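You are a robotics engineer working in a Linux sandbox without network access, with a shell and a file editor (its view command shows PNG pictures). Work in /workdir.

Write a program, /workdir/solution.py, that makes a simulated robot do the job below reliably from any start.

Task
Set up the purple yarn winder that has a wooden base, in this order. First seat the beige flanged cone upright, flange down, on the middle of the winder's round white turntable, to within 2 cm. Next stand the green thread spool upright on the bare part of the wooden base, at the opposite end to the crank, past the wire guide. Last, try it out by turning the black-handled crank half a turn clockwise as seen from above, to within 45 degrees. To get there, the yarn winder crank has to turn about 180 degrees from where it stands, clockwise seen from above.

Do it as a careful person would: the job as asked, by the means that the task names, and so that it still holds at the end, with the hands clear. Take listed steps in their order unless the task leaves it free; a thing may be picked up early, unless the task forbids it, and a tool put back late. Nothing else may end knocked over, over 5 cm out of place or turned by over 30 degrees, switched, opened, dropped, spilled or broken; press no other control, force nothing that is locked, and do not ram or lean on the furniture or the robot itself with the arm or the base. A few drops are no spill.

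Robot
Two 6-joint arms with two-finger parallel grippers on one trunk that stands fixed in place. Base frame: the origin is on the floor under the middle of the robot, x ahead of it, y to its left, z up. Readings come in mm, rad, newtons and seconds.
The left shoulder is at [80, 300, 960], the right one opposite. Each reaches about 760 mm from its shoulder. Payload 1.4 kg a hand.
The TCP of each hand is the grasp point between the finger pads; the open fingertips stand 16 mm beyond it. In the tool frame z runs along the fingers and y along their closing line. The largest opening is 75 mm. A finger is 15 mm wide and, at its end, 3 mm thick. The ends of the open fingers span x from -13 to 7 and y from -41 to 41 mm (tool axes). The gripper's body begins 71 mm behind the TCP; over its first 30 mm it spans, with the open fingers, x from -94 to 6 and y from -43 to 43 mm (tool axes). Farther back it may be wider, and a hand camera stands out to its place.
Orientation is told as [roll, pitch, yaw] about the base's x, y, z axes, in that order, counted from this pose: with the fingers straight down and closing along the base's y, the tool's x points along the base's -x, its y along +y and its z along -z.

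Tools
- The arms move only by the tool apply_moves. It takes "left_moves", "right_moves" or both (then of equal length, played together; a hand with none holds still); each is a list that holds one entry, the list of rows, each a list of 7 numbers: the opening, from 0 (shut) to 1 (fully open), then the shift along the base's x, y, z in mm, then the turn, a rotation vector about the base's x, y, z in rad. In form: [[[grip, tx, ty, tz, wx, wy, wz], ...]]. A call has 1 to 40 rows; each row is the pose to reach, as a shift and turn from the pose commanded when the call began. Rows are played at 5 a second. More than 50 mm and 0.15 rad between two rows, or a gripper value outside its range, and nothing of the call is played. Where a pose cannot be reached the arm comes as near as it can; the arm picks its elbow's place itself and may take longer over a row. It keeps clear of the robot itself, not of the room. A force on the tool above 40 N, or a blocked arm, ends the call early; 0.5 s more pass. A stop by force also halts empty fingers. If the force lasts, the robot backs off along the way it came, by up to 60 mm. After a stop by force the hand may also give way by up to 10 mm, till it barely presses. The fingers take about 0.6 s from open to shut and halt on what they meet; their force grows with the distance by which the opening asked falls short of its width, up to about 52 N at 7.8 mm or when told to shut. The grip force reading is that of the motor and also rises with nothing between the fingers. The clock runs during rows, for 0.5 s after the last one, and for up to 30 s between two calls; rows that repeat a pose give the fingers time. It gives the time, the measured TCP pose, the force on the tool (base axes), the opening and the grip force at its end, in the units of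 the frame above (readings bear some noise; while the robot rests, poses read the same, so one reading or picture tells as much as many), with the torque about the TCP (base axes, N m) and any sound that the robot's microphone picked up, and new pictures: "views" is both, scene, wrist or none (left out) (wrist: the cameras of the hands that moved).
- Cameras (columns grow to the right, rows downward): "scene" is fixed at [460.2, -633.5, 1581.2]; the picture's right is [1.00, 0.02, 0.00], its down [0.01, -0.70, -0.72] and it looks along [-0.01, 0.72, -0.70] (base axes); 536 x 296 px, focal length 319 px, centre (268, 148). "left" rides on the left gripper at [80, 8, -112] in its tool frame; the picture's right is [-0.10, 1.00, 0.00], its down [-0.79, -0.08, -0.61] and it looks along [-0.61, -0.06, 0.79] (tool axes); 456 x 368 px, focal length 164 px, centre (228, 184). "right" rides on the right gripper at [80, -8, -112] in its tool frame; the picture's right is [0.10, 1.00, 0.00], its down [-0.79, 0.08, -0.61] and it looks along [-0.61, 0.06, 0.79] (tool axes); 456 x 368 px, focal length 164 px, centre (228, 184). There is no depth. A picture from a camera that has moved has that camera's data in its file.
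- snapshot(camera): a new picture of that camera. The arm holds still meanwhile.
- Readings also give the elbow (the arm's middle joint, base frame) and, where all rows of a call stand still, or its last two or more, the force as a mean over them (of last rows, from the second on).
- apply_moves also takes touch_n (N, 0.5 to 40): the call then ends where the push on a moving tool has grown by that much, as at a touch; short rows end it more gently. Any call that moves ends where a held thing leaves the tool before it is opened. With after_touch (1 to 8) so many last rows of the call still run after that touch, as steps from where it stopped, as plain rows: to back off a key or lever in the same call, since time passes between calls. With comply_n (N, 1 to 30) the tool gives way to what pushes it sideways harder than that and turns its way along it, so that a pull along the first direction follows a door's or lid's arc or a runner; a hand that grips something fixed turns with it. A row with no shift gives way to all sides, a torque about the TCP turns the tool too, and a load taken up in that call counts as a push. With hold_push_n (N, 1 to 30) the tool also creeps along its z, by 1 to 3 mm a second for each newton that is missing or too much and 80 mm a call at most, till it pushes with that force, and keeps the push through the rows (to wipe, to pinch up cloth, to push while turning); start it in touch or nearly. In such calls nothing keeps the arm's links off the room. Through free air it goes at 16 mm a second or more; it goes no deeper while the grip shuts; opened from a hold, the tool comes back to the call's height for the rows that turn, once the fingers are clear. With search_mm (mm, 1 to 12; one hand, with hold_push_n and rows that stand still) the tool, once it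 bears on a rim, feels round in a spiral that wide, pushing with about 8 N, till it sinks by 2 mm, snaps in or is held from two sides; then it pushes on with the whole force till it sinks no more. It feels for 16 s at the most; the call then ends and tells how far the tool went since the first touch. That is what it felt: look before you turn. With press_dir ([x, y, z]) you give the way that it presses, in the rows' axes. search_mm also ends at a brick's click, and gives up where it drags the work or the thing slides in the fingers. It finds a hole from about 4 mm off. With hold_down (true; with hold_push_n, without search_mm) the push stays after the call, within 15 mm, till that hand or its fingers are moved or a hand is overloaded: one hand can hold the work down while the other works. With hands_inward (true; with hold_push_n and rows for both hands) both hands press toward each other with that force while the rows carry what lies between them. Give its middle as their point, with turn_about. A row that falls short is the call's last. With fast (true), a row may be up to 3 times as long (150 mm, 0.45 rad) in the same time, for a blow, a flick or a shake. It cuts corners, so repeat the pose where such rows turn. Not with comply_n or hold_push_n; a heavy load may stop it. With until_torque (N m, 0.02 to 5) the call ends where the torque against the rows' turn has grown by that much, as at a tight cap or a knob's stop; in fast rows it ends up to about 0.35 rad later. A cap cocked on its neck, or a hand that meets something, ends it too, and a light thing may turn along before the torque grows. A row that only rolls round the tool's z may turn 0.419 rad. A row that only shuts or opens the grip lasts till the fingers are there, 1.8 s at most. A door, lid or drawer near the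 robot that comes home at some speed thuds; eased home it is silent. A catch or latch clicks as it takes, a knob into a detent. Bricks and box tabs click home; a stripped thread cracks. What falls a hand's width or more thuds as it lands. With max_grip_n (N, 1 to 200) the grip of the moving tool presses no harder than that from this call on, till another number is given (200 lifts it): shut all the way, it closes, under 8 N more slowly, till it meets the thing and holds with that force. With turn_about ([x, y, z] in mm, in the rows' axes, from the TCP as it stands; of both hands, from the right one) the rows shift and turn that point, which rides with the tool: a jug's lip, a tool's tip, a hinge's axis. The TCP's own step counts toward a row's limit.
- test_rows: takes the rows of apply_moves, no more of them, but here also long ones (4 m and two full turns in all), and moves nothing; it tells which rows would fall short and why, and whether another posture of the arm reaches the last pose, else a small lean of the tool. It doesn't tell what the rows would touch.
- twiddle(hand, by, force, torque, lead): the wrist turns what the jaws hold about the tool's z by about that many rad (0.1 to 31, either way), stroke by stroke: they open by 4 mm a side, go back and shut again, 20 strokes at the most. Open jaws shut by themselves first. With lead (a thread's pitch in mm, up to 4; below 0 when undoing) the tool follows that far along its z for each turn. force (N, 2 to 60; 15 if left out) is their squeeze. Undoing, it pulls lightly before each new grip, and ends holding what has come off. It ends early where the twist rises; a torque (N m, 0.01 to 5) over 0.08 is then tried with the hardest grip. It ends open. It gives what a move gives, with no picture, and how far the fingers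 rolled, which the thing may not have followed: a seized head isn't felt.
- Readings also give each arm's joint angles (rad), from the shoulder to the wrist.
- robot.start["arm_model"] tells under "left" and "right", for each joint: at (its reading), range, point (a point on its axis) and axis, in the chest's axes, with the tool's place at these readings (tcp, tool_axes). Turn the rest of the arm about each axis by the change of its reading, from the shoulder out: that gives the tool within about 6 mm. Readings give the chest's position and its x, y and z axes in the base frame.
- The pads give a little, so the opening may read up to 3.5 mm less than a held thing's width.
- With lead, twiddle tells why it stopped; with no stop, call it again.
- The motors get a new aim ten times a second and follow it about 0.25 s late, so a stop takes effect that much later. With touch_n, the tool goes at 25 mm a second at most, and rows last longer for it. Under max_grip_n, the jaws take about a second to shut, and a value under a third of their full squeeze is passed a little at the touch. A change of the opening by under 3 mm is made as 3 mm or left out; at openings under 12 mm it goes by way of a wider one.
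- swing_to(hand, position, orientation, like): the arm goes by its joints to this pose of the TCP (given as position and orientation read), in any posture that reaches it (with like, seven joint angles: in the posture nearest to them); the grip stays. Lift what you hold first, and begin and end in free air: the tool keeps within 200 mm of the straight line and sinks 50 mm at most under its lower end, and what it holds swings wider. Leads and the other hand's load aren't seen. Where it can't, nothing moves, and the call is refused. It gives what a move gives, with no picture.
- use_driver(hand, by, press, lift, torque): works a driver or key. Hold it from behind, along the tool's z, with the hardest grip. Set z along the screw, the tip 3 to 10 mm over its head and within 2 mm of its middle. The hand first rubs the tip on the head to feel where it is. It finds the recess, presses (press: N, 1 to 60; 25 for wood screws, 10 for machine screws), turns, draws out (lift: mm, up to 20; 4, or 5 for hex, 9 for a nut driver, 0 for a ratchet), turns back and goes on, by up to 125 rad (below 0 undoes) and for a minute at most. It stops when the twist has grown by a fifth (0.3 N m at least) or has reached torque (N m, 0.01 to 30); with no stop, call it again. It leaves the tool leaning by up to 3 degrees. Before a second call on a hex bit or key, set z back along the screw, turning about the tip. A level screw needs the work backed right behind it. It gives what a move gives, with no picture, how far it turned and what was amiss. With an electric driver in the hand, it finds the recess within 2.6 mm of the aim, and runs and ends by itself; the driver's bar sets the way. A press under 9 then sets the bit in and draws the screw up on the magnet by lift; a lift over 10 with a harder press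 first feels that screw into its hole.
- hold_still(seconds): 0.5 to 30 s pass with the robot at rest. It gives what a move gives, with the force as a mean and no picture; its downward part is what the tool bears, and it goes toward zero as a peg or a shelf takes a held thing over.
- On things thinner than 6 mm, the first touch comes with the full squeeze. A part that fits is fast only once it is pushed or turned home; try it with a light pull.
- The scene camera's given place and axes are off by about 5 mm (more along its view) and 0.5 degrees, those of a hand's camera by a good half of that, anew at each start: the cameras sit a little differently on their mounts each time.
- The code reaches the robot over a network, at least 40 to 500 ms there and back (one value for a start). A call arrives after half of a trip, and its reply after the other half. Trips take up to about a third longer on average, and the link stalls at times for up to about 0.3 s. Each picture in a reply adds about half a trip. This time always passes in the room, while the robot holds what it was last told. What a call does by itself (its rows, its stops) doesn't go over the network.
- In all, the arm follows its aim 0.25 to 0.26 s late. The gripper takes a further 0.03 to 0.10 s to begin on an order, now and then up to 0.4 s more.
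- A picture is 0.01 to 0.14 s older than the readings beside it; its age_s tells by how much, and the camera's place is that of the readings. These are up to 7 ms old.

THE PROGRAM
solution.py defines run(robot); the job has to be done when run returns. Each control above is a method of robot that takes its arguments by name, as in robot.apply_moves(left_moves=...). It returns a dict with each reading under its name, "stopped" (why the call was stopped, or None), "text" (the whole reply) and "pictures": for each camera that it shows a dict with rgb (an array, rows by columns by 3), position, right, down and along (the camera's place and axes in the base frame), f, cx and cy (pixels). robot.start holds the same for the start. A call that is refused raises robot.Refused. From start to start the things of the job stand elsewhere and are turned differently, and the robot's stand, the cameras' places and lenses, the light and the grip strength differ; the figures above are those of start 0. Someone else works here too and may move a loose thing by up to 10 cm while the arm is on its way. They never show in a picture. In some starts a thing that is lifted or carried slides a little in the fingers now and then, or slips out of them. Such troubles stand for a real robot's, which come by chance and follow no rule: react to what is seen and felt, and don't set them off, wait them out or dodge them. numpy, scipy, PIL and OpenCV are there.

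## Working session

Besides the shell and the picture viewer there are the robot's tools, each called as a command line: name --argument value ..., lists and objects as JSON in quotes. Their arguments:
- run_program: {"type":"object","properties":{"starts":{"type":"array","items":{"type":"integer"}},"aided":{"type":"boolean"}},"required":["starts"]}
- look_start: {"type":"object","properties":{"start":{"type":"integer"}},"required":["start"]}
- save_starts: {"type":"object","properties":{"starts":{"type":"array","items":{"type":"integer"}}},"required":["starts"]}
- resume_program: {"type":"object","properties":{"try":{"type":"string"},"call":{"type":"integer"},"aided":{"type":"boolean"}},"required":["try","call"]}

Start 0 reads:
time_s: 0.0
left_position: [398.0, 297.5, 884.7]
left_orientation: [-0.007, -0.004, -0.009]
left_contact_force: [-0.6, -0.1, -0.3]
left_torque: [0.03, -0.01, 0.01]
left_grip_width: 75.0
left_gripper_force: 0.1
left_joint angles: [0.005, 0.466, 0.0, 1.628, 1.044, 1.564, -0.005]
left_elbow: [198.9, 298.9, 1196.0]
right_position: [393.1, -302.3, 884.4]
right_orientation: [-0.004, 0.014, 0.0]
right_contact_force: [-0.1, -1.2, 0.5]
right_torque: [-0.04, -0.01, 0.0]
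right_grip_width: 75.0
right_gripper_force: 0.2
right_joint angles: [-0.005, 0.468, 0.0, 1.632, 1.058, 1.574, -0.005]
right_elbow: [199.1, -301.1, 1195.9]
chest position: [-0.1, 0.2, 960.1]
chest axes: [[1.0, 0.0, 0.0], [0.0, 1.0, 0.0], [0.0, 0.0, 1.0]]
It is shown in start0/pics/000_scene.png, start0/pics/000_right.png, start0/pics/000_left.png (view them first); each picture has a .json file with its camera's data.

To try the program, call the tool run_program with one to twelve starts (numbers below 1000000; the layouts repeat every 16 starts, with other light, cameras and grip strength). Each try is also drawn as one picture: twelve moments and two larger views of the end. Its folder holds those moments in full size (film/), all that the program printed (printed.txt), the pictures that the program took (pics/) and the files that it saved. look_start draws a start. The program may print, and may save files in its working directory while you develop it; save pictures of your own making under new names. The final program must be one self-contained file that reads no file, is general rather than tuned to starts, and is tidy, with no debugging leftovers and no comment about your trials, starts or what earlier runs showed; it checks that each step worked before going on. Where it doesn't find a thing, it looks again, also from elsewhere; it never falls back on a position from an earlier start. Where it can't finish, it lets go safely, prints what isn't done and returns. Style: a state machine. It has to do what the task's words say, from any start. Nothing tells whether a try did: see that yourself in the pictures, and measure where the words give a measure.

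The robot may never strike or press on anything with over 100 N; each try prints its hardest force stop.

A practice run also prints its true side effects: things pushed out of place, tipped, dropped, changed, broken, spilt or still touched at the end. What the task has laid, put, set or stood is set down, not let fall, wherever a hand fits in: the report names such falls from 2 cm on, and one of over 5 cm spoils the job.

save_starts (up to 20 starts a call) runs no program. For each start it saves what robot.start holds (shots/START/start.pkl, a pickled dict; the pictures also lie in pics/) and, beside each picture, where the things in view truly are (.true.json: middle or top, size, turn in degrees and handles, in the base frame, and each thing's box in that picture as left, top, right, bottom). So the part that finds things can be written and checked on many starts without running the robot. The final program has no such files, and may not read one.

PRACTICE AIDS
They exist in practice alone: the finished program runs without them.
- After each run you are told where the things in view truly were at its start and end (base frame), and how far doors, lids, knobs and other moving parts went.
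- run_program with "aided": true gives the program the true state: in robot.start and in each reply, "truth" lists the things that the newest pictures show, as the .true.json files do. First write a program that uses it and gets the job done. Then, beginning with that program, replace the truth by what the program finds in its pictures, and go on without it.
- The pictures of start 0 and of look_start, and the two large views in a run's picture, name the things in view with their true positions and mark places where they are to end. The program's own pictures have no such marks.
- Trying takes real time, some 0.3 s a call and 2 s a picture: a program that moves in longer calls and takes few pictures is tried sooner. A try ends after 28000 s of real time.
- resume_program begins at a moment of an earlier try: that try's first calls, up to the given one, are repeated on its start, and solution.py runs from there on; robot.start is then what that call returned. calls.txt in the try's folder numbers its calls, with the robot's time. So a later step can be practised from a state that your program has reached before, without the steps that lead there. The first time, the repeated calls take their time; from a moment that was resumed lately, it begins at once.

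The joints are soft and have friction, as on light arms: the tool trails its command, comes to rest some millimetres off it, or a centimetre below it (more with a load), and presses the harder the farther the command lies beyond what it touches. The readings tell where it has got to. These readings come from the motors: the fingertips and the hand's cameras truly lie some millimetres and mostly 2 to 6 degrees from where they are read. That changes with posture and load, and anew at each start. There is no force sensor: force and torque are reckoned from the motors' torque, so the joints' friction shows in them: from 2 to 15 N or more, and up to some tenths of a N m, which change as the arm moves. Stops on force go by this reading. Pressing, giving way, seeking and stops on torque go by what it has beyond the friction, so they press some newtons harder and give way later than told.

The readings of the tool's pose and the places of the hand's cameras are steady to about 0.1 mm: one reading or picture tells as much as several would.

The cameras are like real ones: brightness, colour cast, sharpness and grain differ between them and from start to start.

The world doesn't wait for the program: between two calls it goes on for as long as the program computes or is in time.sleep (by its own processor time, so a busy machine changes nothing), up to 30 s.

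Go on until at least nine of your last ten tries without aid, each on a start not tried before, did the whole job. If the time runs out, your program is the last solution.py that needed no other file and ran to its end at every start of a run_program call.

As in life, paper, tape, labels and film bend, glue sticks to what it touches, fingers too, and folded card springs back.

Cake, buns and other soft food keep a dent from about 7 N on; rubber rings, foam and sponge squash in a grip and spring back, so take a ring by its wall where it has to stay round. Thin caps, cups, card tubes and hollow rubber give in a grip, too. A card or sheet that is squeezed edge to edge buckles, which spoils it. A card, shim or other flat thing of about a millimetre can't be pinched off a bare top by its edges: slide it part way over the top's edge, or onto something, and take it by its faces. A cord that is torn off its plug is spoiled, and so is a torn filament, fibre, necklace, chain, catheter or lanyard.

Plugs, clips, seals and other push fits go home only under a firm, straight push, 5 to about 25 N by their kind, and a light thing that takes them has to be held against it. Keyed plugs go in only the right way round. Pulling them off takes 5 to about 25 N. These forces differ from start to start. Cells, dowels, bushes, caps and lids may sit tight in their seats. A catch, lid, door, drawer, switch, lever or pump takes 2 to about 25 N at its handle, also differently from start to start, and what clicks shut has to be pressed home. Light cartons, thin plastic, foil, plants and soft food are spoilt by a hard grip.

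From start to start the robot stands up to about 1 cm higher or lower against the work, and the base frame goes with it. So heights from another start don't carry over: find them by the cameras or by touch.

```bash
cd /workdir && ls -laR . | head -50 && cat start0/pics/*.json && nproc && python3 -c "import cv2,scipy,numpy;print(cv2.__version__,scipy.__version__,numpy.__version__)"
```

```text
.:
total 16
drwxr-xr-x  4 agent agent 4096 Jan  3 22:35 .
drwxr-xr-x 22 root  root  4096 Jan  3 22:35 ..
drwxr-xr-x  2 agent agent 4096 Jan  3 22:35 pics
drwxr-xr-x  3 agent agent 4096 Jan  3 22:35 start0

./pics:
total 8
drwxr-xr-x 2 agent agent 4096 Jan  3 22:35 .
drwxr-xr-x 4 agent agent 4096 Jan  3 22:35 ..

./start0:
total 12
drwxr-xr-x 3 agent agent 4096 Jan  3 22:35 .
drwxr-xr-x 4 agent agent 4096 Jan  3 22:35 ..
drwxr-xr-x 2 agent agent 4096 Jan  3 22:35 pics

./start0/pics:
total 732
drwxr-xr-x 2 agent agent   4096 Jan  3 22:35 .
drwxr-xr-x 3 agent agent   4096 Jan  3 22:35 ..
-rw-r--r-- 1 agent agent    195 Jan  1  1970 000_left.json
-rw-r--r-- 1 agent agent 227038 Jan  1  1970 000_left.png
-rw-r--r-- 1 agent agent    196 Jan  1  1970 000_right.json
-rw-r--r-- 1 agent agent 261829 Jan  1  1970 000_right.png
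-rw-r--r-- 1 agent agent    196 Jan  1  1970 000_scene.json
-rw-r--r-- 1 agent agent 237152 Jan  1  1970 000_scene.png
{"position": [316.0, 307.1, 994.8], "right": [0.1068, 0.9943, -0.0055], "down": [0.7828, -0.0807, 0.617], "along": [0.613, -0.0703, -0.7869], "f": 163.5, "cx": 228.0, "cy": 184.0, "age_s": 0.025}{"position": [315.4, -309.8, 996.8], "right": [-0.0969, 0.9953, -0.0003], "down": [0.7947, 0.0776, 0.602], "along": [0.5991, 0.0582, -0.7986], "f": 163.5, "cx": 228.0, "cy": 184.0, "age_s": 0.018}{"position": [460.2, -633.5, 1581.2], "right": [0.9998, 0.0183, 0.0], "down": [0.0127, -0.6961, -0.7179], "along": [-0.0131, 0.7177, -0.6962], "f": 319.1, "cx": 268.0, "cy": 148.0, "age_s": 0.031}2
4.12.0 1.16.1 2.3.5
```

View /workdir/start0/pics/000_scene.png

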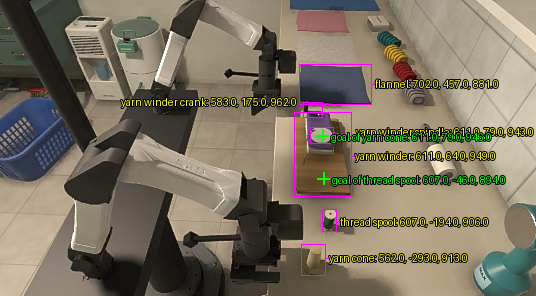

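View /workdir/start0/pics/000_right.png

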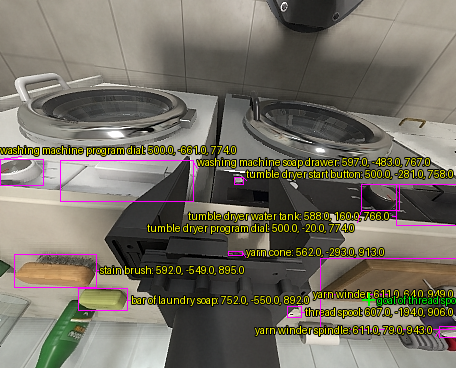

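View /workdir/start0/pics/000_left.png

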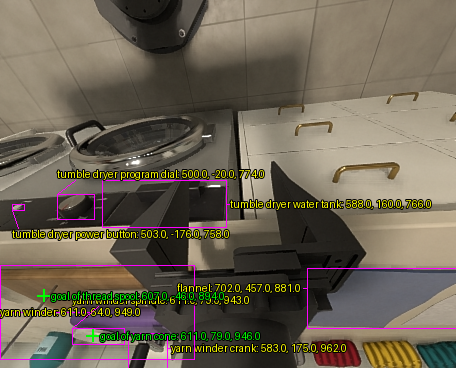

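save_starts --starts '[0,1,2,3,4,5,6,7,8,9,10,11,12,13,14,15]'

```text
shots/0: start.pkl, pics/000_scene.true.json, pics/000_right.true.json, pics/000_left.true.json
shots/1: start.pkl, pics/000_scene.true.json, pics/000_right.true.json, pics/000_left.true.json
shots/2: start.pkl, pics/000_scene.true.json, pics/000_right.true.json, pics/000_left.true.json
shots/3: start.pkl, pics/000_scene.true.json, pics/000_right.true.json, pics/000_left.true.json
shots/4: start.pkl, pics/000_scene.true.json, pics/000_right.true.json, pics/000_left.true.json
shots/5: start.pkl, pics/000_scene.true.json, pics/000_right.true.json, pics/000_left.true.json
shots/6: start.pkl, pics/000_scene.true.json, pics/000_right.true.json, pics/000_left.true.json
shots/7: start.pkl, pics/000_scene.true.json, pics/000_right.true.json, pics/000_left.true.json
shots/8: start.pkl, pics/000_scene.true.json, pics/000_right.true.json, pics/000_left.true.json
shots/9: start.pkl, pics/000_scene.true.json, pics/000_right.true.json, pics/000_left.true.json
shots/10: start.pkl, pics/000_scene.true.json, pics/000_right.true.json, pics/000_left.true.json
shots/11: start.pkl, pics/000_scene.true.json, pics/000_right.true.json, pics/000_left.true.json
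shots/12: start.pkl, pics/000_scene.true.json, pics/000_right.true.json, pics/000_left.true.json
shots/13: start.pkl, pics/000_scene.true.json, pics/000_right.true.json, pics/000_left.true.json
shots/14: start.pkl, pics/000_scene.true.json, pics/000_right.true.json, pics/000_left.true.json
shots/15: start.pkl, pics/000_scene.true.json, pics/000_right.true.json, pics/000_left.true.json
```

```bash
cd /workdir && ls shots/0/pics && cat shots/0/pics/000_scene.true.json && python3 -c "
import pickle
d=pickle.load(open('shots/0/start.pkl','rb'))
for k,v in d.items():
    if k=='pictures':
        for c,p in v.items(): print(c,{a:(b if a!='rgb' else b.shape) for a,b in p.items()})
    else: print(k,repr(v))
"
```

```text
000_left.json
000_left.png
000_left.true.json
000_right.json
000_right.png
000_right.true.json
000_scene.json
000_scene.png
000_scene.true.json
{"time_s": 0.0, "things": [{"name": "yarn cone", "centre": [562.0, -293.0, 913.0], "size": [54.0, 54.0, 70.0], "yaw": -40.0, "tilt": 0, "foot_top_z": [878.0, 948.0], "box": [301, 244, 325, 275]}, {"name": "yarn winder spindle", "top": [611.0, 79.0, 946.0], "size": [60.0, 60.0], "yaw": 178.0}, {"name": "thread spool", "centre": [607.0, -194.0, 906.0], "size": [27.0, 27.0, 56.0], "yaw": -57.0, "tilt": 0, "foot_top_z": [878.0, 934.0], "box": [322, 209, 336, 231]}, {"name": "yarn winder's yarn stand", "top": [607.0, -46.0, 894.0], "size": [100.0, 84.0], "yaw": 178.0}, {"name": "yarn winder crank", "centre": [583.0, 175.0, 962.0], "handles": [[569.0, 176.0, 974.0]], "moves": "turns", "axis": [0.0, 0.0, -1.0], "pivot": [614.0, 174.0, 938.0], "now": -0.0, "shut_open": [0.0, 360.0], "box": [303, 102, 322, 117]}, {"name": "tumble dryer start button", "centre": [500.0, -281.0, 758.0], "handles": [[498.0, -281.0, 758.0]], "moves":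 "slides", "axis": [1.0, -0.03, 0.0], "now": -0.0, "shut_open": [0.0, 2.0]}, {"name": "tumble dryer power button", "centre": [503.0, -176.0, 758.0], "handles": [[501.0, -176.0, 758.0]], "moves": "slides", "axis": [1.0, -0.03, 0.0], "now": -0.0, "shut_open": [0.0, 2.0]}, {"name": "tumble dryer water tank", "centre": [588.0, 160.0, 766.0], "handles": [[492.0, 165.0, 749.0]], "moves": "slides", "axis": [-1.0, 0.03, 0.0], "now": 0.0, "shut_open": [0.0, 200.0]}, {"name": "washing machine soap drawer", "centre": [597.0, -483.0, 767.0], "handles": [[492.0, -475.0, 749.0]], "moves": "slides", "axis": [-1.0, 0.03, 0.0], "now": 0.0, "shut_open": [0.0, 200.0]}, {"name": "yarn winder", "centre": [611.0, 64.0, 949.0], "size": [150.0, 320.0, 143.0], "yaw": 178.0, "tilt": 0, "foot_top_z": [878.0, 1021.0], "box": [294, 112, 351, 196]}, {"name": "yarn winder spindle", "centre": [611.0, 79.0, 943.0], "moves": "turns", "axis": [0.0, 0.0, -1.0], "pivot": [611.0, 79.0, 938.0], "now": -0.0, "shut_open": [0.0, 360.0], "box": [310, 127, 333, 143]}, {"name": "stain brush", "centre": [592.0, -549.0, 895.0], "size": [95.0, 36.0, 34.0], "yaw": -92.0, "tilt": 0, "foot_top_z": [878.0, 912.0]}, {"name": "tumble dryer program dial", "centre": [500.0, -20.0, 774.0], "handles": [[498.0, -20.0, 774.0]], "moves": "turns", "axis": [1.0, -0.03, 0.0], "pivot": [510.0, -21.0, 774.0], "now": -0.0, "shut_open": [0.0, 315.0]}, {"name": "flannel", "centre": [702.0, 457.0, 881.0], "corners": [[567.0, 336.0, 881.0], [827.0, 324.0, 881.0], [842.0, 587.0, 881.0], [582.0, 598.0, 881.0]], "top_z": 882.0, "own_corners": [[842.0, 587.0, 881.0], [582.0, 598.0, 881.0], [567.0, 336.0, 881.0], [827.0, 324.0, 881.0]], "lies_open": 1.0, "box": [299, 64, 371, 104]}, {"name": "washing machine program dial", "centre": [500.0, -661.0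, 774.0], "handles": [[498.0, -661.0, 774.0]], "moves": "turns", "axis": [1.0, -0.03, 0.0], "pivot": [510.0, -661.0, 774.0], "now": -0.0, "shut_open": [0.0, 315.0]}, {"name": "bar of laundry soap", "centre": [752.0, -550.0, 892.0], "size": [80.0, 52.0, 28.0], "yaw": -92.0, "tilt": 0, "foot_top_z": [878.0, 906.0]}]}stopped None
text 'time_s: 0.0\nleft_position: [398.0, 297.5, 884.7]\nleft_orientation: [-0.007, -0.004, -0.009]\nleft_contact_force: [-0.6, -0.1, -0.3]\nleft_torque: [0.03, -0.01, 0.01]\nleft_grip_width: 75.0\nleft_gripper_force: 0.1\nleft_joint angles: [0.005, 0.466, 0.0, 1.628, 1.044, 1.564, -0.005]\nleft_elbow: [198.9, 298.9, 1196.0]\nright_position: [393.1, -302.3, 884.4]\nright_orientation: [-0.004, 0.014, 0.0]\nright_contact_force: [-0.1, -1.2, 0.5]\nright_torque: [-0.04, -0.01, 0.0]\nright_grip_width: 75.0\nright_gripper_force: 0.2\nright_joint angles: [-0.005, 0.468, 0.0, 1.632, 1.058, 1.574, -0.005]\nright_elbow: [199.1, -301.1, 1195.9]\nchest position: [-0.1, 0.2, 960.1]\nchest axes: [[1.0, 0.0, 0.0], [0.0, 1.0, 0.0], [0.0, 0.0, 1.0]]'
time_s 0.0
left_position [398.0, 297.5, 884.7]
left_orientation [-0.007, -0.004, -0.009]
left_contact_force [-0.6, -0.1, -0.3]
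left_torque [0.03, -0.01, 0.01]
left_grip_width 75.0
left_gripper_force 0.1
left_joint angles [0.005, 0.466, 0.0, 1.628, 1.044, 1.564, -0.005]
left_elbow [198.9, 298.9, 1196.0]
right_position [393.1, -302.3, 884.4]
right_orientation [-0.004, 0.014, 0.0]
right_contact_force [-0.1, -1.2, 0.5]
right_torque [-0.04, -0.01, 0.0]
right_grip_width 75.0
right_gripper_force 0.2
right_joint angles [-0.005, 0.468, 0.0, 1.632, 1.058, 1.574, -0.005]
right_elbow [199.1, -301.1, 1195.9]
chest position [-0.1, 0.2, 960.1]
chest axes [[1.0, 0.0, 0.0], [0.0, 1.0, 0.0], [0.0, 0.0, 1.0]]
scene {'position': array([ 460.2, -633.5, 1581.2]), 'right': array([0.9998, 0.0183, 0.    ]), 'down': array([ 0.0127, -0.6961, -0.7179]), 'along': array([-0.0131,  0.7177, -0.6962]), 'f': 319.1, 'cx': 268.0, 'cy': 148.0, 'age_s': 0.031, 'rgb': (296, 536, 3)}
right {'position': array([ 315.4, -309.8,  996.8]), 'right': array([-9.690e-02,  9.953e-01, -3.000e-04]), 'down': array([0.7947, 0.0776, 0.602 ]), 'along': array([ 0.5991,  0.0582, -0.7986]), 'f': 163.5, 'cx': 228.0, 'cy': 184.0, 'age_s': 0.018, 'rgb': (368, 456, 3)}
left {'position': array([316. , 307.1, 994.8]), 'right': array([ 0.1068,  0.9943, -0.0055]), 'down': array([ 0.7828, -0.0807,  0.617 ]), 'along': array([ 0.613 , -0.0703, -0.7869]), 'f': 163.5, 'cx': 228.0, 'cy': 184.0, 'age_s': 0.025, 'rgb': (368, 456, 3)}
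arm_model {'left': {'at': [0.00454, 0.4667, 0.0, 1.62804, 1.04318, 1.56294, -0.00436], 'range': [[-2.58309, 3.01942], [-1.53589, 2.05949], [0.0, 0.0], [0.03491, 3.05433], [-1.53589, 1.53589], [0.03491, 3.10669], [-2.05949, 2.05949]], 'point': [[60.0, 300.0, -40.9], [80.0, 299.9, 0.0], [80.0, 299.9, 0.0], [198.8, 299.3, 235.8], [440.9, 298.2, 165.1], [480.7, 298.1, 91.3], [441.3, 298.0, 55.8]], 'axis': [[0.0, 0.0, -1.0], [0.0046, 1.0, 0.0], [0.0, 0.0, 0.0], [0.0046, 1.0, 0.0], [0.0046, 1.0, 0.0], [1.0, -0.0046, 0.0036], [-0.0036, 0.0078, 1.0]], 'slides': [False, False, False, False, False, False, False], 'tcp': [397.8, 297.4, -75.3], 'tool_axes': [[-1.0, 0.0089, -0.0037], [0.009, 0.9999, -0.0078], [0.0036, -0.0078, -1.0]]}, 'right': {'at': [-0.00454, 0.46775, 0.0, 1.63136, 1.05732, 1.57394, -0.00489], 'range': [[-2.58309, 3.01942], [-1.53589, 2.05949], [0.0, 0.0], [0.03491, 3.05433], [-1.53589, 1.53589], [0.03491, 3.10669], [-2.05949, 2.05949]], 'point': [[60.0, -300.0, -40.9], [80.0, -300.1, 0.0], [80.0, -300.1, 0.0], [199.0, -300.6, 235.6], [440.9, -301.7, 164.0], [479.3, -301.9, 89.4], [439.2, -301.8, 54.7]], 'axis': [[0.0, 0.0, 1.0], [0.0046, 1.0, 0.0], [0.0, 0.0, 0.0], [0.0046, 1.0, 0.0], [0.0046, 1.0, 0.0], [-0.9999, 0.0046, 0.0148], [-0.0148, -0.0031, -0.9999]], 'slides': [False, False, False, False, False, False, False], 'tcp': [393.3, -302.3, -75.6], 'tool_axes': [[-0.9999, -0.0003, 0.0148], [-0.0004, 1.0, -0.0031], [-0.0148, -0.0031, -0.9999]]}}
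```

```bash
cd /workdir && mkdir -p dev && cat > dev/summ.py <<'E'
import json,pickle,numpy as np,cv2,sys
ims=[]
for s in range(16):
    T={}
    for c in ['scene','left','right']:
        for t in json.load(open(f'shots/{s}/pics/000_{c}.true.json'))['things']:
            T[t['name']+('_top' if 'top' in t else '')]=t
    d=pickle.load(open(f'shots/{s}/start.pkl','rb'))
    p=d['pictures']['scene']
    print('==',s,p['position'],p['along'],p['f'],p['rgb'].shape,d['left_position'],d['right_position'],d['pictures']['left']['f'])
    for k,t in T.items():
        if 'yarn' in k or 'spool' in k: print('   ',{a:b for a,b in t.items() if a not in('box','moves','axis','shut_open','tilt')})
    print('   ',[(k,t.get('centre')) for k,t in T.items() if not('yarn' in k or 'spool' in k or 'dryer' in k or 'washing' in k)])
    ims.append(p['rgb'][...,::-1])
for k in range(4):
    a=ims[4*k:4*k+4]
    im=np.vstack([np.hstack(a[:2]),np.hstack(a[2:])])
    cv2.imwrite(f'dev/sc{k}.png',cv2.resize(im,None,fx=1.7,fy=1.7,interpolation=cv2.INTER_CUBIC))
E
python3 dev/summ.py
```

```text
== 0 [ 460.2 -633.5 1581.2] [-0.0131  0.7177 -0.6962] 319.1 (296, 536, 3) [398.0, 297.5, 884.7] [393.1, -302.3, 884.4] 163.5
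    {'name': 'yarn cone', 'centre': [562.0, -293.0, 913.0], 'size': [54.0, 54.0, 70.0], 'yaw': -40.0, 'foot_top_z': [878.0, 948.0]}
    {'name': 'yarn winder spindle', 'top': [611.0, 79.0, 946.0], 'size': [60.0, 60.0], 'yaw': 178.0}
    {'name': 'thread spool', 'centre': [607.0, -194.0, 906.0], 'size': [27.0, 27.0, 56.0], 'yaw': -57.0, 'foot_top_z': [878.0, 934.0]}
    {'name': "yarn winder's yarn stand", 'top': [607.0, -46.0, 894.0], 'size': [100.0, 84.0], 'yaw': 178.0}
    {'name': 'yarn winder crank', 'centre': [583.0, 175.0, 962.0], 'handles': [[569.0, 176.0, 974.0]], 'pivot': [614.0, 174.0, 938.0], 'now': -0.0}
    {'name': 'yarn winder', 'centre': [611.0, 64.0, 949.0], 'size': [150.0, 320.0, 143.0], 'yaw': 178.0, 'foot_top_z': [878.0, 1021.0]}
    {'name': 'yarn winder spindle', 'centre': [611.0, 79.0, 943.0], 'pivot': [611.0, 79.0, 938.0], 'now': -0.0}
    [('stain brush', [592.0, -549.0, 895.0]), ('flannel', [702.0, 457.0, 881.0]), ('bar of laundry soap', [752.0, -550.0, 892.0])]
== 1 [ 295.9 -933.2 1779.6] [ 0.2128  0.7373 -0.6411] 406.6 (296, 536, 3) [397.9, 301.2, 886.0] [393.7, -299.4, 884.8] 163.5
    {'name': 'yarn cone', 'centre': [632.0, -201.0, 909.0], 'size': [54.0, 54.0, 70.0], 'yaw': 10.0, 'foot_top_z': [874.0, 944.0]}
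    {'name': 'yarn winder spindle', 'top': [665.0, 155.0, 942.0], 'size': [60.0, 60.0], 'yaw': -179.0}
    {'name': 'thread spool', 'centre': [787.0, -261.0, 902.0], 'size': [27.0, 27.0, 56.0], 'yaw': 64.0, 'foot_top_z': [874.0, 930.0]}
    {'name': "yarn winder's yarn stand", 'top': [668.0, 30.0, 890.0], 'size': [100.0, 84.0], 'yaw': -179.0}
    {'name': 'yarn winder crank', 'centre': [632.0, 249.0, 959.0], 'handles': [[617.0, 248.0, 970.0]], 'pivot': [662.0, 250.0, 934.0], 'now': -0.0}
    {'name': 'yarn winder', 'centre': [665.0, 140.0, 946.0], 'size': [150.0, 320.0, 143.0], 'yaw': -179.0, 'foot_top_z': [874.0, 1017.0]}
    {'name': 'yarn winder spindle', 'centre': [665.0, 155.0, 939.0], 'pivot': [665.0, 155.0, 934.0], 'now': -0.0}
    [('stain brush', [681.0, -500.0, 891.0]), ('flannel', [735.0, 510.0, 877.0])]
== 2 [ 715.1 -435.3 1682.3] [-0.3628  0.4992 -0.7869] 328.9 (296, 536, 3) [396.7, 299.4, 885.6] [396.6, -302.8, 884.1] 163.5
    {'name': 'yarn cone', 'centre': [478.0, -202.0, 922.0], 'size': [54.0, 54.0, 70.0], 'yaw': 169.0, 'foot_top_z': [887.0, 957.0]}
    {'name': 'yarn winder spindle', 'top': [619.0, 59.0, 955.0], 'size': [60.0, 60.0], 'yaw': 174.0}
    {'name': 'thread spool', 'centre': [615.0, -206.0, 915.0], 'size': [27.0, 27.0, 56.0], 'yaw': -171.0, 'foot_top_z': [887.0, 943.0]}
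    {'name': "yarn winder's yarn stand", 'top': [605.0, -65.0, 903.0], 'size': [100.0, 84.0], 'yaw': 174.0}
    {'name': 'yarn winder crank', 'centre': [599.0, 157.0, 972.0], 'handles': [[584.0, 158.0, 983.0]], 'pivot': [629.0, 153.0, 947.0], 'now': -0.0}
    {'name': 'yarn winder', 'centre': [617.0, 44.0, 959.0], 'size': [150.0, 320.0, 143.0], 'yaw': 174.0, 'foot_top_z': [887.0, 1031.0]}
    {'name': 'yarn winder spindle', 'centre': [619.0, 59.0, 952.0], 'pivot': [619.0, 59.0, 947.0], 'now': -0.0}
    [('stain brush', [545.0, -592.0, 904.0]), ('flannel', [736.0, 402.0, 890.0]), ('bar of laundry soap', [707.0, -580.0, 901.0])]
== 3 [ 558.1 -708.5 1577.7] [-0.1054  0.7347 -0.6701] 319.0 (296, 536, 3) [397.0, 299.7, 884.9] [396.3, -299.9, 884.3] 163.5
    {'name': 'yarn cone', 'centre': [626.0, -179.0, 924.0], 'size': [54.0, 54.0, 70.0], 'yaw': -115.0, 'foot_top_z': [889.0, 959.0]}
    {'name': 'yarn winder spindle', 'top': [617.0, 45.0, 957.0], 'size': [60.0, 60.0], 'yaw': 178.0}
    {'name': 'thread spool', 'centre': [621.0, -352.0, 917.0], 'size': [27.0, 27.0, 56.0], 'yaw': 59.0, 'foot_top_z': [889.0, 945.0]}
    {'name': "yarn winder's yarn stand", 'top': [612.0, -80.0, 905.0], 'size': [100.0, 84.0], 'yaw': 178.0}
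    {'name': 'yarn winder crank', 'centre': [589.0, 141.0, 974.0], 'handles': [[575.0, 141.0, 985.0]], 'pivot': [620.0, 140.0, 949.0], 'now': -0.0}
    {'name': 'yarn winder', 'centre': [616.0, 30.0, 961.0], 'size': [150.0, 320.0, 143.0], 'yaw': 178.0, 'foot_top_z': [889.0, 1033.0]}
    {'name': 'yarn winder spindle', 'centre': [617.0, 45.0, 954.0], 'pivot': [617.0, 45.0, 949.0], 'now': -0.0}
    [('flannel', [709.0, 408.0, 892.0]), ('stain brush', [593.0, -597.0, 906.0])]
== 4 [ 862.5  111.4 1875.8] [-0.528  -0.4164 -0.7402] 406.6 (296, 536, 3) [398.0, 297.7, 885.6] [87.5, -641.0, 985.4] 163.5
    {'name': 'yarn cone', 'centre': [174.0, -627.0, 918.0], 'size': [54.0, 54.0, 70.0], 'yaw': 16.0, 'foot_top_z': [883.0, 953.0]}
    {'name': 'yarn winder spindle', 'top': [497.0, -385.0, 951.0], 'size': [60.0, 60.0], 'yaw': 134.0}
    {'name': 'thread spool', 'centre': [334.0, -725.0, 911.0], 'size': [27.0, 27.0, 56.0], 'yaw': 88.0, 'foot_top_z': [883.0, 939.0]}
    {'name': "yarn winder's yarn stand", 'top': [407.0, -472.0, 899.0], 'size': [100.0, 84.0], 'yaw': 134.0}
    {'name': 'yarn winder crank', 'centre': [544.0, -297.0, 968.0], 'handles': [[534.0, -287.0, 979.0]], 'pivot': [565.0, -319.0, 943.0], 'now': -0.0}
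    [('stain brush', [38.0, -828.0, 900.0]), ('bar of laundry soap', [158.0, -934.0, 897.0]), ('sponge', [-70.0, -932.0, 900.0])]
== 5 [ 765.2 -583.4 1559.3] [-0.3817  0.6721 -0.6345] 330.1 (296, 536, 3) [395.2, 297.2, 885.8] [393.2, -302.0, 884.1] 163.5
    {'name': 'yarn cone', 'centre': [563.0, -200.0, 919.0], 'size': [54.0, 54.0, 70.0], 'yaw': -82.0, 'foot_top_z': [884.0, 954.0]}
    {'name': 'yarn winder spindle', 'top': [602.0, 208.0, 952.0], 'size': [60.0, 60.0], 'yaw': -174.0}
    {'name': 'thread spool', 'centre': [643.0, -218.0, 912.0], 'size': [27.0, 27.0, 56.0], 'yaw': 94.0, 'foot_top_z': [884.0, 940.0]}
    {'name': "yarn winder's yarn stand", 'top': [615.0, 84.0, 900.0], 'size': [100.0, 84.0], 'yaw': -174.0}
    {'name': 'yarn winder crank', 'centre': [562.0, 300.0, 969.0], 'handles': [[548.0, 298.0, 980.0]], 'pivot': [593.0, 303.0, 944.0], 'now': -0.0}
    {'name': 'yarn winder', 'centre': [604.0, 193.0, 956.0], 'size': [150.0, 320.0, 143.0], 'yaw': -174.0, 'foot_top_z': [884.0, 1028.0]}
    {'name': 'yarn winder spindle', 'centre': [602.0, 208.0, 949.0], 'pivot': [602.0, 208.0, 944.0], 'now': -0.0}
    [('stain brush', [668.0, -422.0, 901.0]), ('flannel', [642.0, 589.0, 887.0]), ('sponge', [683.0, -572.0, 900.0])]
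== 6 [ 423.7 -590.7 1619.6] [ 0.1073  0.7233 -0.6821] 368.7 (296, 536, 3) [396.4, 299.4, 887.4] [397.4, -301.5, 884.2] 163.5
    {'name': 'yarn cone', 'centre': [606.0, -210.0, 924.0], 'size': [54.0, 54.0, 70.0], 'yaw': 10.0, 'foot_top_z': [889.0, 959.0]}
    {'name': 'yarn winder spindle', 'top': [643.0, 146.0, 957.0], 'size': [60.0, 60.0], 'yaw': -176.0}
    {'name': 'thread spool', 'centre': [710.0, -164.0, 917.0], 'size': [27.0, 27.0, 56.0], 'yaw': 19.0, 'foot_top_z': [889.0, 945.0]}
    {'name': "yarn winder's yarn stand", 'top': [652.0, 21.0, 905.0], 'size': [100.0, 84.0], 'yaw': -176.0}
    {'name': 'yarn winder crank', 'centre': [605.0, 238.0, 974.0], 'handles': [[591.0, 237.0, 985.0]], 'pivot': [636.0, 241.0, 949.0], 'now': -0.0}
    {'name': 'yarn winder', 'centre': [644.0, 131.0, 961.0], 'size': [150.0, 320.0, 143.0], 'yaw': -176.0, 'foot_top_z': [889.0, 1032.0]}
    {'name': 'yarn winder spindle', 'centre': [643.0, 146.0, 954.0], 'pivot': [643.0, 146.0, 949.0], 'now': -0.0}
    [('stain brush', [689.0, -477.0, 906.0]), ('flannel', [693.0, 535.0, 892.0]), ('sponge', [700.0, -627.0, 905.0])]
== 7 [ 767.3 -646.1 1492.2] [-0.3553  0.7277 -0.5868] 335.3 (296, 536, 3) [397.8, 298.3, 885.0] [396.6, -302.1, 883.4] 163.5
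    {'name': 'yarn cone', 'centre': [554.0, -315.0, 918.0], 'size': [54.0, 54.0, 70.0], 'yaw': -145.0, 'foot_top_z': [883.0, 953.0]}
    {'name': 'yarn winder spindle', 'top': [604.0, 97.0, 951.0], 'size': [60.0, 60.0], 'yaw': -177.0}
    {'name': 'thread spool', 'centre': [617.0, -203.0, 911.0], 'size': [27.0, 27.0, 56.0], 'yaw': 27.0, 'foot_top_z': [883.0, 939.0]}
    {'name': "yarn winder's yarn stand", 'top': [612.0, -28.0, 899.0], 'size': [100.0, 84.0], 'yaw': -177.0}
    {'name': 'yarn winder crank', 'centre': [568.0, 190.0, 967.0], 'handles': [[554.0, 189.0, 979.0]], 'pivot': [599.0, 192.0, 943.0], 'now': -0.0}
    {'name': 'yarn winder', 'centre': [605.0, 82.0, 955.0], 'size': [150.0, 320.0, 143.0], 'yaw': -177.0, 'foot_top_z': [883.0, 1026.0]}
    {'name': 'yarn winder spindle', 'centre': [604.0, 97.0, 948.0], 'pivot': [604.0, 97.0, 943.0], 'now': -0.0}
    [('flannel', [660.0, 485.0, 886.0]), ('stain brush', [641.0, -527.0, 900.0])]
== 8 [ 742.6 -615.1 1523.2] [-0.3007  0.7389 -0.603 ] 359.9 (296, 536, 3) [397.2, 301.0, 884.8] [396.7, -303.1, 884.1] 163.5
    {'name': 'yarn cone', 'centre': [629.0, -213.0, 912.0], 'size': [54.0, 54.0, 70.0], 'yaw': 3.0, 'foot_top_z': [877.0, 947.0]}
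    {'name': 'yarn winder spindle', 'top': [652.0, 145.0, 945.0], 'size': [60.0, 60.0], 'yaw': -176.0}
    {'name': 'thread spool', 'centre': [722.0, -147.0, 905.0], 'size': [27.0, 27.0, 56.0], 'yaw': 81.0, 'foot_top_z': [877.0, 933.0]}
    {'name': "yarn winder's yarn stand", 'top': [661.0, 20.0, 893.0], 'size': [100.0, 84.0], 'yaw': -176.0}
    {'name': 'yarn winder crank', 'centre': [615.0, 237.0, 961.0], 'handles': [[600.0, 236.0, 973.0]], 'pivot': [645.0, 240.0, 937.0], 'now': -0.0}
    {'name': 'yarn winder', 'centre': [653.0, 130.0, 949.0], 'size': [150.0, 320.0, 143.0], 'yaw': -176.0, 'foot_top_z': [877.0, 1020.0]}
    {'name': 'yarn winder spindle', 'centre': [652.0, 145.0, 942.0], 'pivot': [652.0, 145.0, 937.0], 'now': -0.0}
    [('stain brush', [698.0, -509.0, 894.0]), ('flannel', [706.0, 503.0, 880.0])]
== 9 [ 285.5 -942.1 1700.5] [ 0.0841  0.6571 -0.7491] 331.8 (296, 536, 3) [399.4, 300.8, 884.4] [160.2, -540.8, 887.9] 163.5
    {'name': 'yarn cone', 'centre': [370.0, -506.0, 922.0], 'size': [54.0, 54.0, 70.0], 'yaw': 127.0, 'foot_top_z': [887.0, 957.0]}
    {'name': 'yarn winder spindle', 'top': [583.0, -341.0, 955.0], 'size': [60.0, 60.0], 'yaw': 139.0}
    {'name': 'thread spool', 'centre': [340.0, -638.0, 915.0], 'size': [27.0, 27.0, 56.0], 'yaw': 10.0, 'foot_top_z': [887.0, 943.0]}
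    {'name': "yarn winder's yarn stand", 'top': [501.0, -435.0, 903.0], 'size': [100.0, 84.0], 'yaw': 139.0}
    {'name': 'yarn winder crank', 'centre': [622.0, -249.0, 971.0], 'handles': [[611.0, -240.0, 983.0]], 'pivot': [645.0, -269.0, 947.0], 'now': -0.0}
    []
== 10 [ 501.7 -630.9 1647.7] [ 0.0747  0.6878 -0.7221] 350.8 (296, 536, 3) [395.1, 299.8, 887.6] [396.4, -302.8, 884.4] 163.5
    {'name': 'yarn cone', 'centre': [552.0, -148.0, 908.0], 'size': [54.0, 54.0, 70.0], 'yaw': 109.0, 'foot_top_z': [873.0, 943.0]}
    {'name': 'yarn winder spindle', 'top': [660.0, 93.0, 941.0], 'size': [60.0, 60.0], 'yaw': 177.0}
    {'name': 'thread spool', 'centre': [746.0, -298.0, 901.0], 'size': [27.0, 27.0, 56.0], 'yaw': 21.0, 'foot_top_z': [873.0, 929.0]}
    {'name': "yarn winder's yarn stand", 'top': [654.0, -32.0, 889.0], 'size': [100.0, 84.0], 'yaw': 177.0}
    {'name': 'yarn winder crank', 'centre': [634.0, 190.0, 957.0], 'handles': [[619.0, 190.0, 969.0]], 'pivot': [664.0, 188.0, 933.0], 'now': -0.0}
    {'name': 'yarn winder', 'centre': [659.0, 78.0, 945.0], 'size': [150.0, 320.0, 143.0], 'yaw': 177.0, 'foot_top_z': [873.0, 1016.0]}
    {'name': 'yarn winder spindle', 'centre': [660.0, 93.0, 938.0], 'pivot': [660.0, 93.0, 933.0], 'now': -0.0}
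    [('stain brush', [630.0, -533.0, 890.0]), ('flannel', [757.0, 471.0, 876.0]), ('sponge', [623.0, -683.0, 889.0])]
== 11 [1006.5  367.6 1603.3] [-0.5807 -0.4196 -0.6976] 393.2 (296, 536, 3) [397.4, 298.0, 885.4] [396.2, -296.9, 884.1] 163.5
    {'name': 'yarn cone', 'centre': [613.0, -285.0, 919.0], 'size': [54.0, 54.0, 70.0], 'yaw': 170.0, 'foot_top_z': [884.0, 954.0]}
    {'name': 'yarn winder spindle', 'top': [697.0, 110.0, 952.0], 'size': [60.0, 60.0], 'yaw': 180.0}
    {'name': 'thread spool', 'centre': [725.0, -105.0, 912.0], 'size': [27.0, 27.0, 56.0], 'yaw': 27.0, 'foot_top_z': [884.0, 940.0]}
    {'name': "yarn winder's yarn stand", 'top': [696.0, -15.0, 900.0], 'size': [100.0, 84.0], 'yaw': 180.0}
    {'name': 'yarn winder crank', 'centre': [667.0, 205.0, 968.0], 'handles': [[652.0, 205.0, 980.0]], 'pivot': [697.0, 205.0, 944.0], 'now': -0.0}
    {'name': 'yarn winder', 'centre': [696.0, 95.0, 955.0], 'size': [150.0, 320.0, 143.0], 'yaw': 180.0, 'foot_top_z': [884.0, 1027.0]}
    {'name': 'yarn winder spindle', 'centre': [697.0, 110.0, 949.0], 'pivot': [697.0, 110.0, 944.0], 'now': -0.0}
    [('stain brush', [691.0, -531.0, 901.0]), ('flannel', [778.0, 477.0, 886.0])]
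== 12 [ 384.  -715.3 1638.9] [ 0.1261  0.6779 -0.7243] 324.7 (296, 536, 3) [396.3, 300.0, 887.1] [396.2, -300.6, 884.6] 163.5
    {'name': 'yarn cone', 'centre': [701.0, -263.0, 922.0], 'size': [54.0, 54.0, 70.0], 'yaw': -179.0, 'foot_top_z': [887.0, 957.0]}
    {'name': 'yarn winder spindle', 'top': [632.0, -10.0, 955.0], 'size': [60.0, 60.0], 'yaw': 174.0}
    {'name': 'thread spool', 'centre': [589.0, -424.0, 915.0], 'size': [27.0, 27.0, 56.0], 'yaw': -37.0, 'foot_top_z': [887.0, 943.0]}
    {'name': "yarn winder's yarn stand", 'top': [620.0, -135.0, 903.0], 'size': [100.0, 84.0], 'yaw': 174.0}
    {'name': 'yarn winder crank', 'centre': [611.0, 87.0, 972.0], 'handles': [[597.0, 89.0, 983.0]], 'pivot': [641.0, 84.0, 947.0], 'now': -0.0}
    {'name': 'yarn winder spindle', 'centre': [632.0, -10.0, 952.0], 'pivot': [632.0, -10.0, 947.0], 'now': -0.0}
    {'name': 'yarn winder', 'centre': [631.0, -25.0, 959.0], 'size': [150.0, 320.0, 143.0], 'yaw': 174.0, 'foot_top_z': [887.0, 1031.0]}
    [('flannel', [748.0, 358.0, 890.0])]
== 13 [ 949.7  431.5 1567.2] [-0.551  -0.5446 -0.6323] 406.6 (296, 536, 3) [399.1, 300.6, 885.9] [397.7, -300.0, 884.6] 163.5
    {'name': 'yarn cone', 'centre': [565.0, -249.0, 916.0], 'size': [54.0, 54.0, 70.0], 'yaw': -152.0, 'foot_top_z': [881.0, 951.0]}
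    {'name': 'yarn winder spindle', 'top': [655.0, 40.0, 949.0], 'size': [60.0, 60.0], 'yaw': 174.0}
    {'name': 'thread spool', 'centre': [661.0, -281.0, 909.0], 'size': [27.0, 27.0, 56.0], 'yaw': 99.0, 'foot_top_z': [881.0, 937.0]}
    {'name': "yarn winder's yarn stand", 'top': [642.0, -84.0, 897.0], 'size': [100.0, 84.0], 'yaw': 174.0}
    {'name': 'yarn winder crank', 'centre': [633.0, 138.0, 965.0], 'handles': [[619.0, 139.0, 977.0]], 'pivot': [664.0, 135.0, 941.0], 'now': -0.0}
    {'name': 'yarn winder', 'centre': [653.0, 25.0, 952.0], 'size': [150.0, 320.0, 143.0], 'yaw': 174.0, 'foot_top_z': [881.0, 1024.0]}
    {'name': 'yarn winder spindle', 'centre': [655.0, 40.0, 946.0], 'pivot': [655.0, 40.0, 941.0], 'now': -0.0}
    [('stain brush', [593.0, -591.0, 898.0]), ('flannel', [769.0, 406.0, 883.0])]
== 14 [ 883.  -486.9 1533.4] [-0.542   0.5771 -0.6109] 375.0 (296, 536, 3) [396.5, 297.8, 884.8] [398.0, -299.0, 884.1] 163.5
    {'name': 'yarn cone', 'centre': [524.0, -197.0, 920.0], 'size': [54.0, 54.0, 70.0], 'yaw': -62.0, 'foot_top_z': [885.0, 955.0]}
    {'name': 'yarn winder spindle', 'top': [627.0, 116.0, 953.0], 'size': [60.0, 60.0], 'yaw': -180.0}
    {'name': 'thread spool', 'centre': [672.0, -117.0, 913.0], 'size': [27.0, 27.0, 56.0], 'yaw': -49.0, 'foot_top_z': [885.0, 941.0]}
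    {'name': "yarn winder's yarn stand", 'top': [627.0, -9.0, 901.0], 'size': [100.0, 84.0], 'yaw': -180.0}
    {'name': 'yarn winder crank', 'centre': [596.0, 211.0, 969.0], 'handles': [[581.0, 211.0, 981.0]], 'pivot': [626.0, 211.0, 945.0], 'now': -0.0}
    {'name': 'yarn winder', 'centre': [627.0, 101.0, 956.0], 'size': [150.0, 320.0, 143.0], 'yaw': -180.0, 'foot_top_z': [885.0, 1028.0]}
    {'name': 'yarn winder spindle', 'centre': [627.0, 116.0, 950.0], 'pivot': [627.0, 116.0, 945.0], 'now': -0.0}
    [('stain brush', [629.0, -522.0, 902.0]), ('flannel', [704.0, 487.0, 888.0]), ('bar of laundry soap', [789.0, -509.0, 899.0])]
== 15 [  57.9 -514.1 1557. ] [ 0.5077  0.5791 -0.6379] 318.9 (296, 536, 3) [399.4, 297.2, 885.3] [398.0, -297.1, 884.2] 163.5
    {'name': 'yarn cone', 'centre': [666.0, -47.0, 908.0], 'size': [54.0, 54.0, 70.0], 'yaw': -119.0, 'foot_top_z': [873.0, 943.0]}
    {'name': 'yarn winder spindle', 'top': [647.0, 190.0, 941.0], 'size': [60.0, 60.0], 'yaw': -176.0}
    {'name': 'thread spool', 'centre': [747.0, -250.0, 901.0], 'size': [27.0, 27.0, 56.0], 'yaw': 166.0, 'foot_top_z': [873.0, 929.0]}
    {'name': "yarn winder's yarn stand", 'top': [655.0, 66.0, 889.0], 'size': [100.0, 84.0], 'yaw': -176.0}
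    {'name': 'yarn winder crank', 'centre': [610.0, 283.0, 958.0], 'handles': [[596.0, 282.0, 969.0]], 'pivot': [641.0, 285.0, 933.0], 'now': -0.0}
    {'name': 'yarn winder', 'centre': [648.0, 175.0, 945.0], 'size': [150.0, 320.0, 143.0], 'yaw': -176.0, 'foot_top_z': [873.0, 1017.0]}
    {'name': 'yarn winder spindle', 'centre': [647.0, 190.0, 938.0], 'pivot': [647.0, 190.0, 933.0], 'now': -0.0}
    [('stain brush', [687.0, -441.0, 890.0]), ('flannel', [702.0, 570.0, 876.0]), ('sponge', [697.0, -591.0, 890.0])]
```

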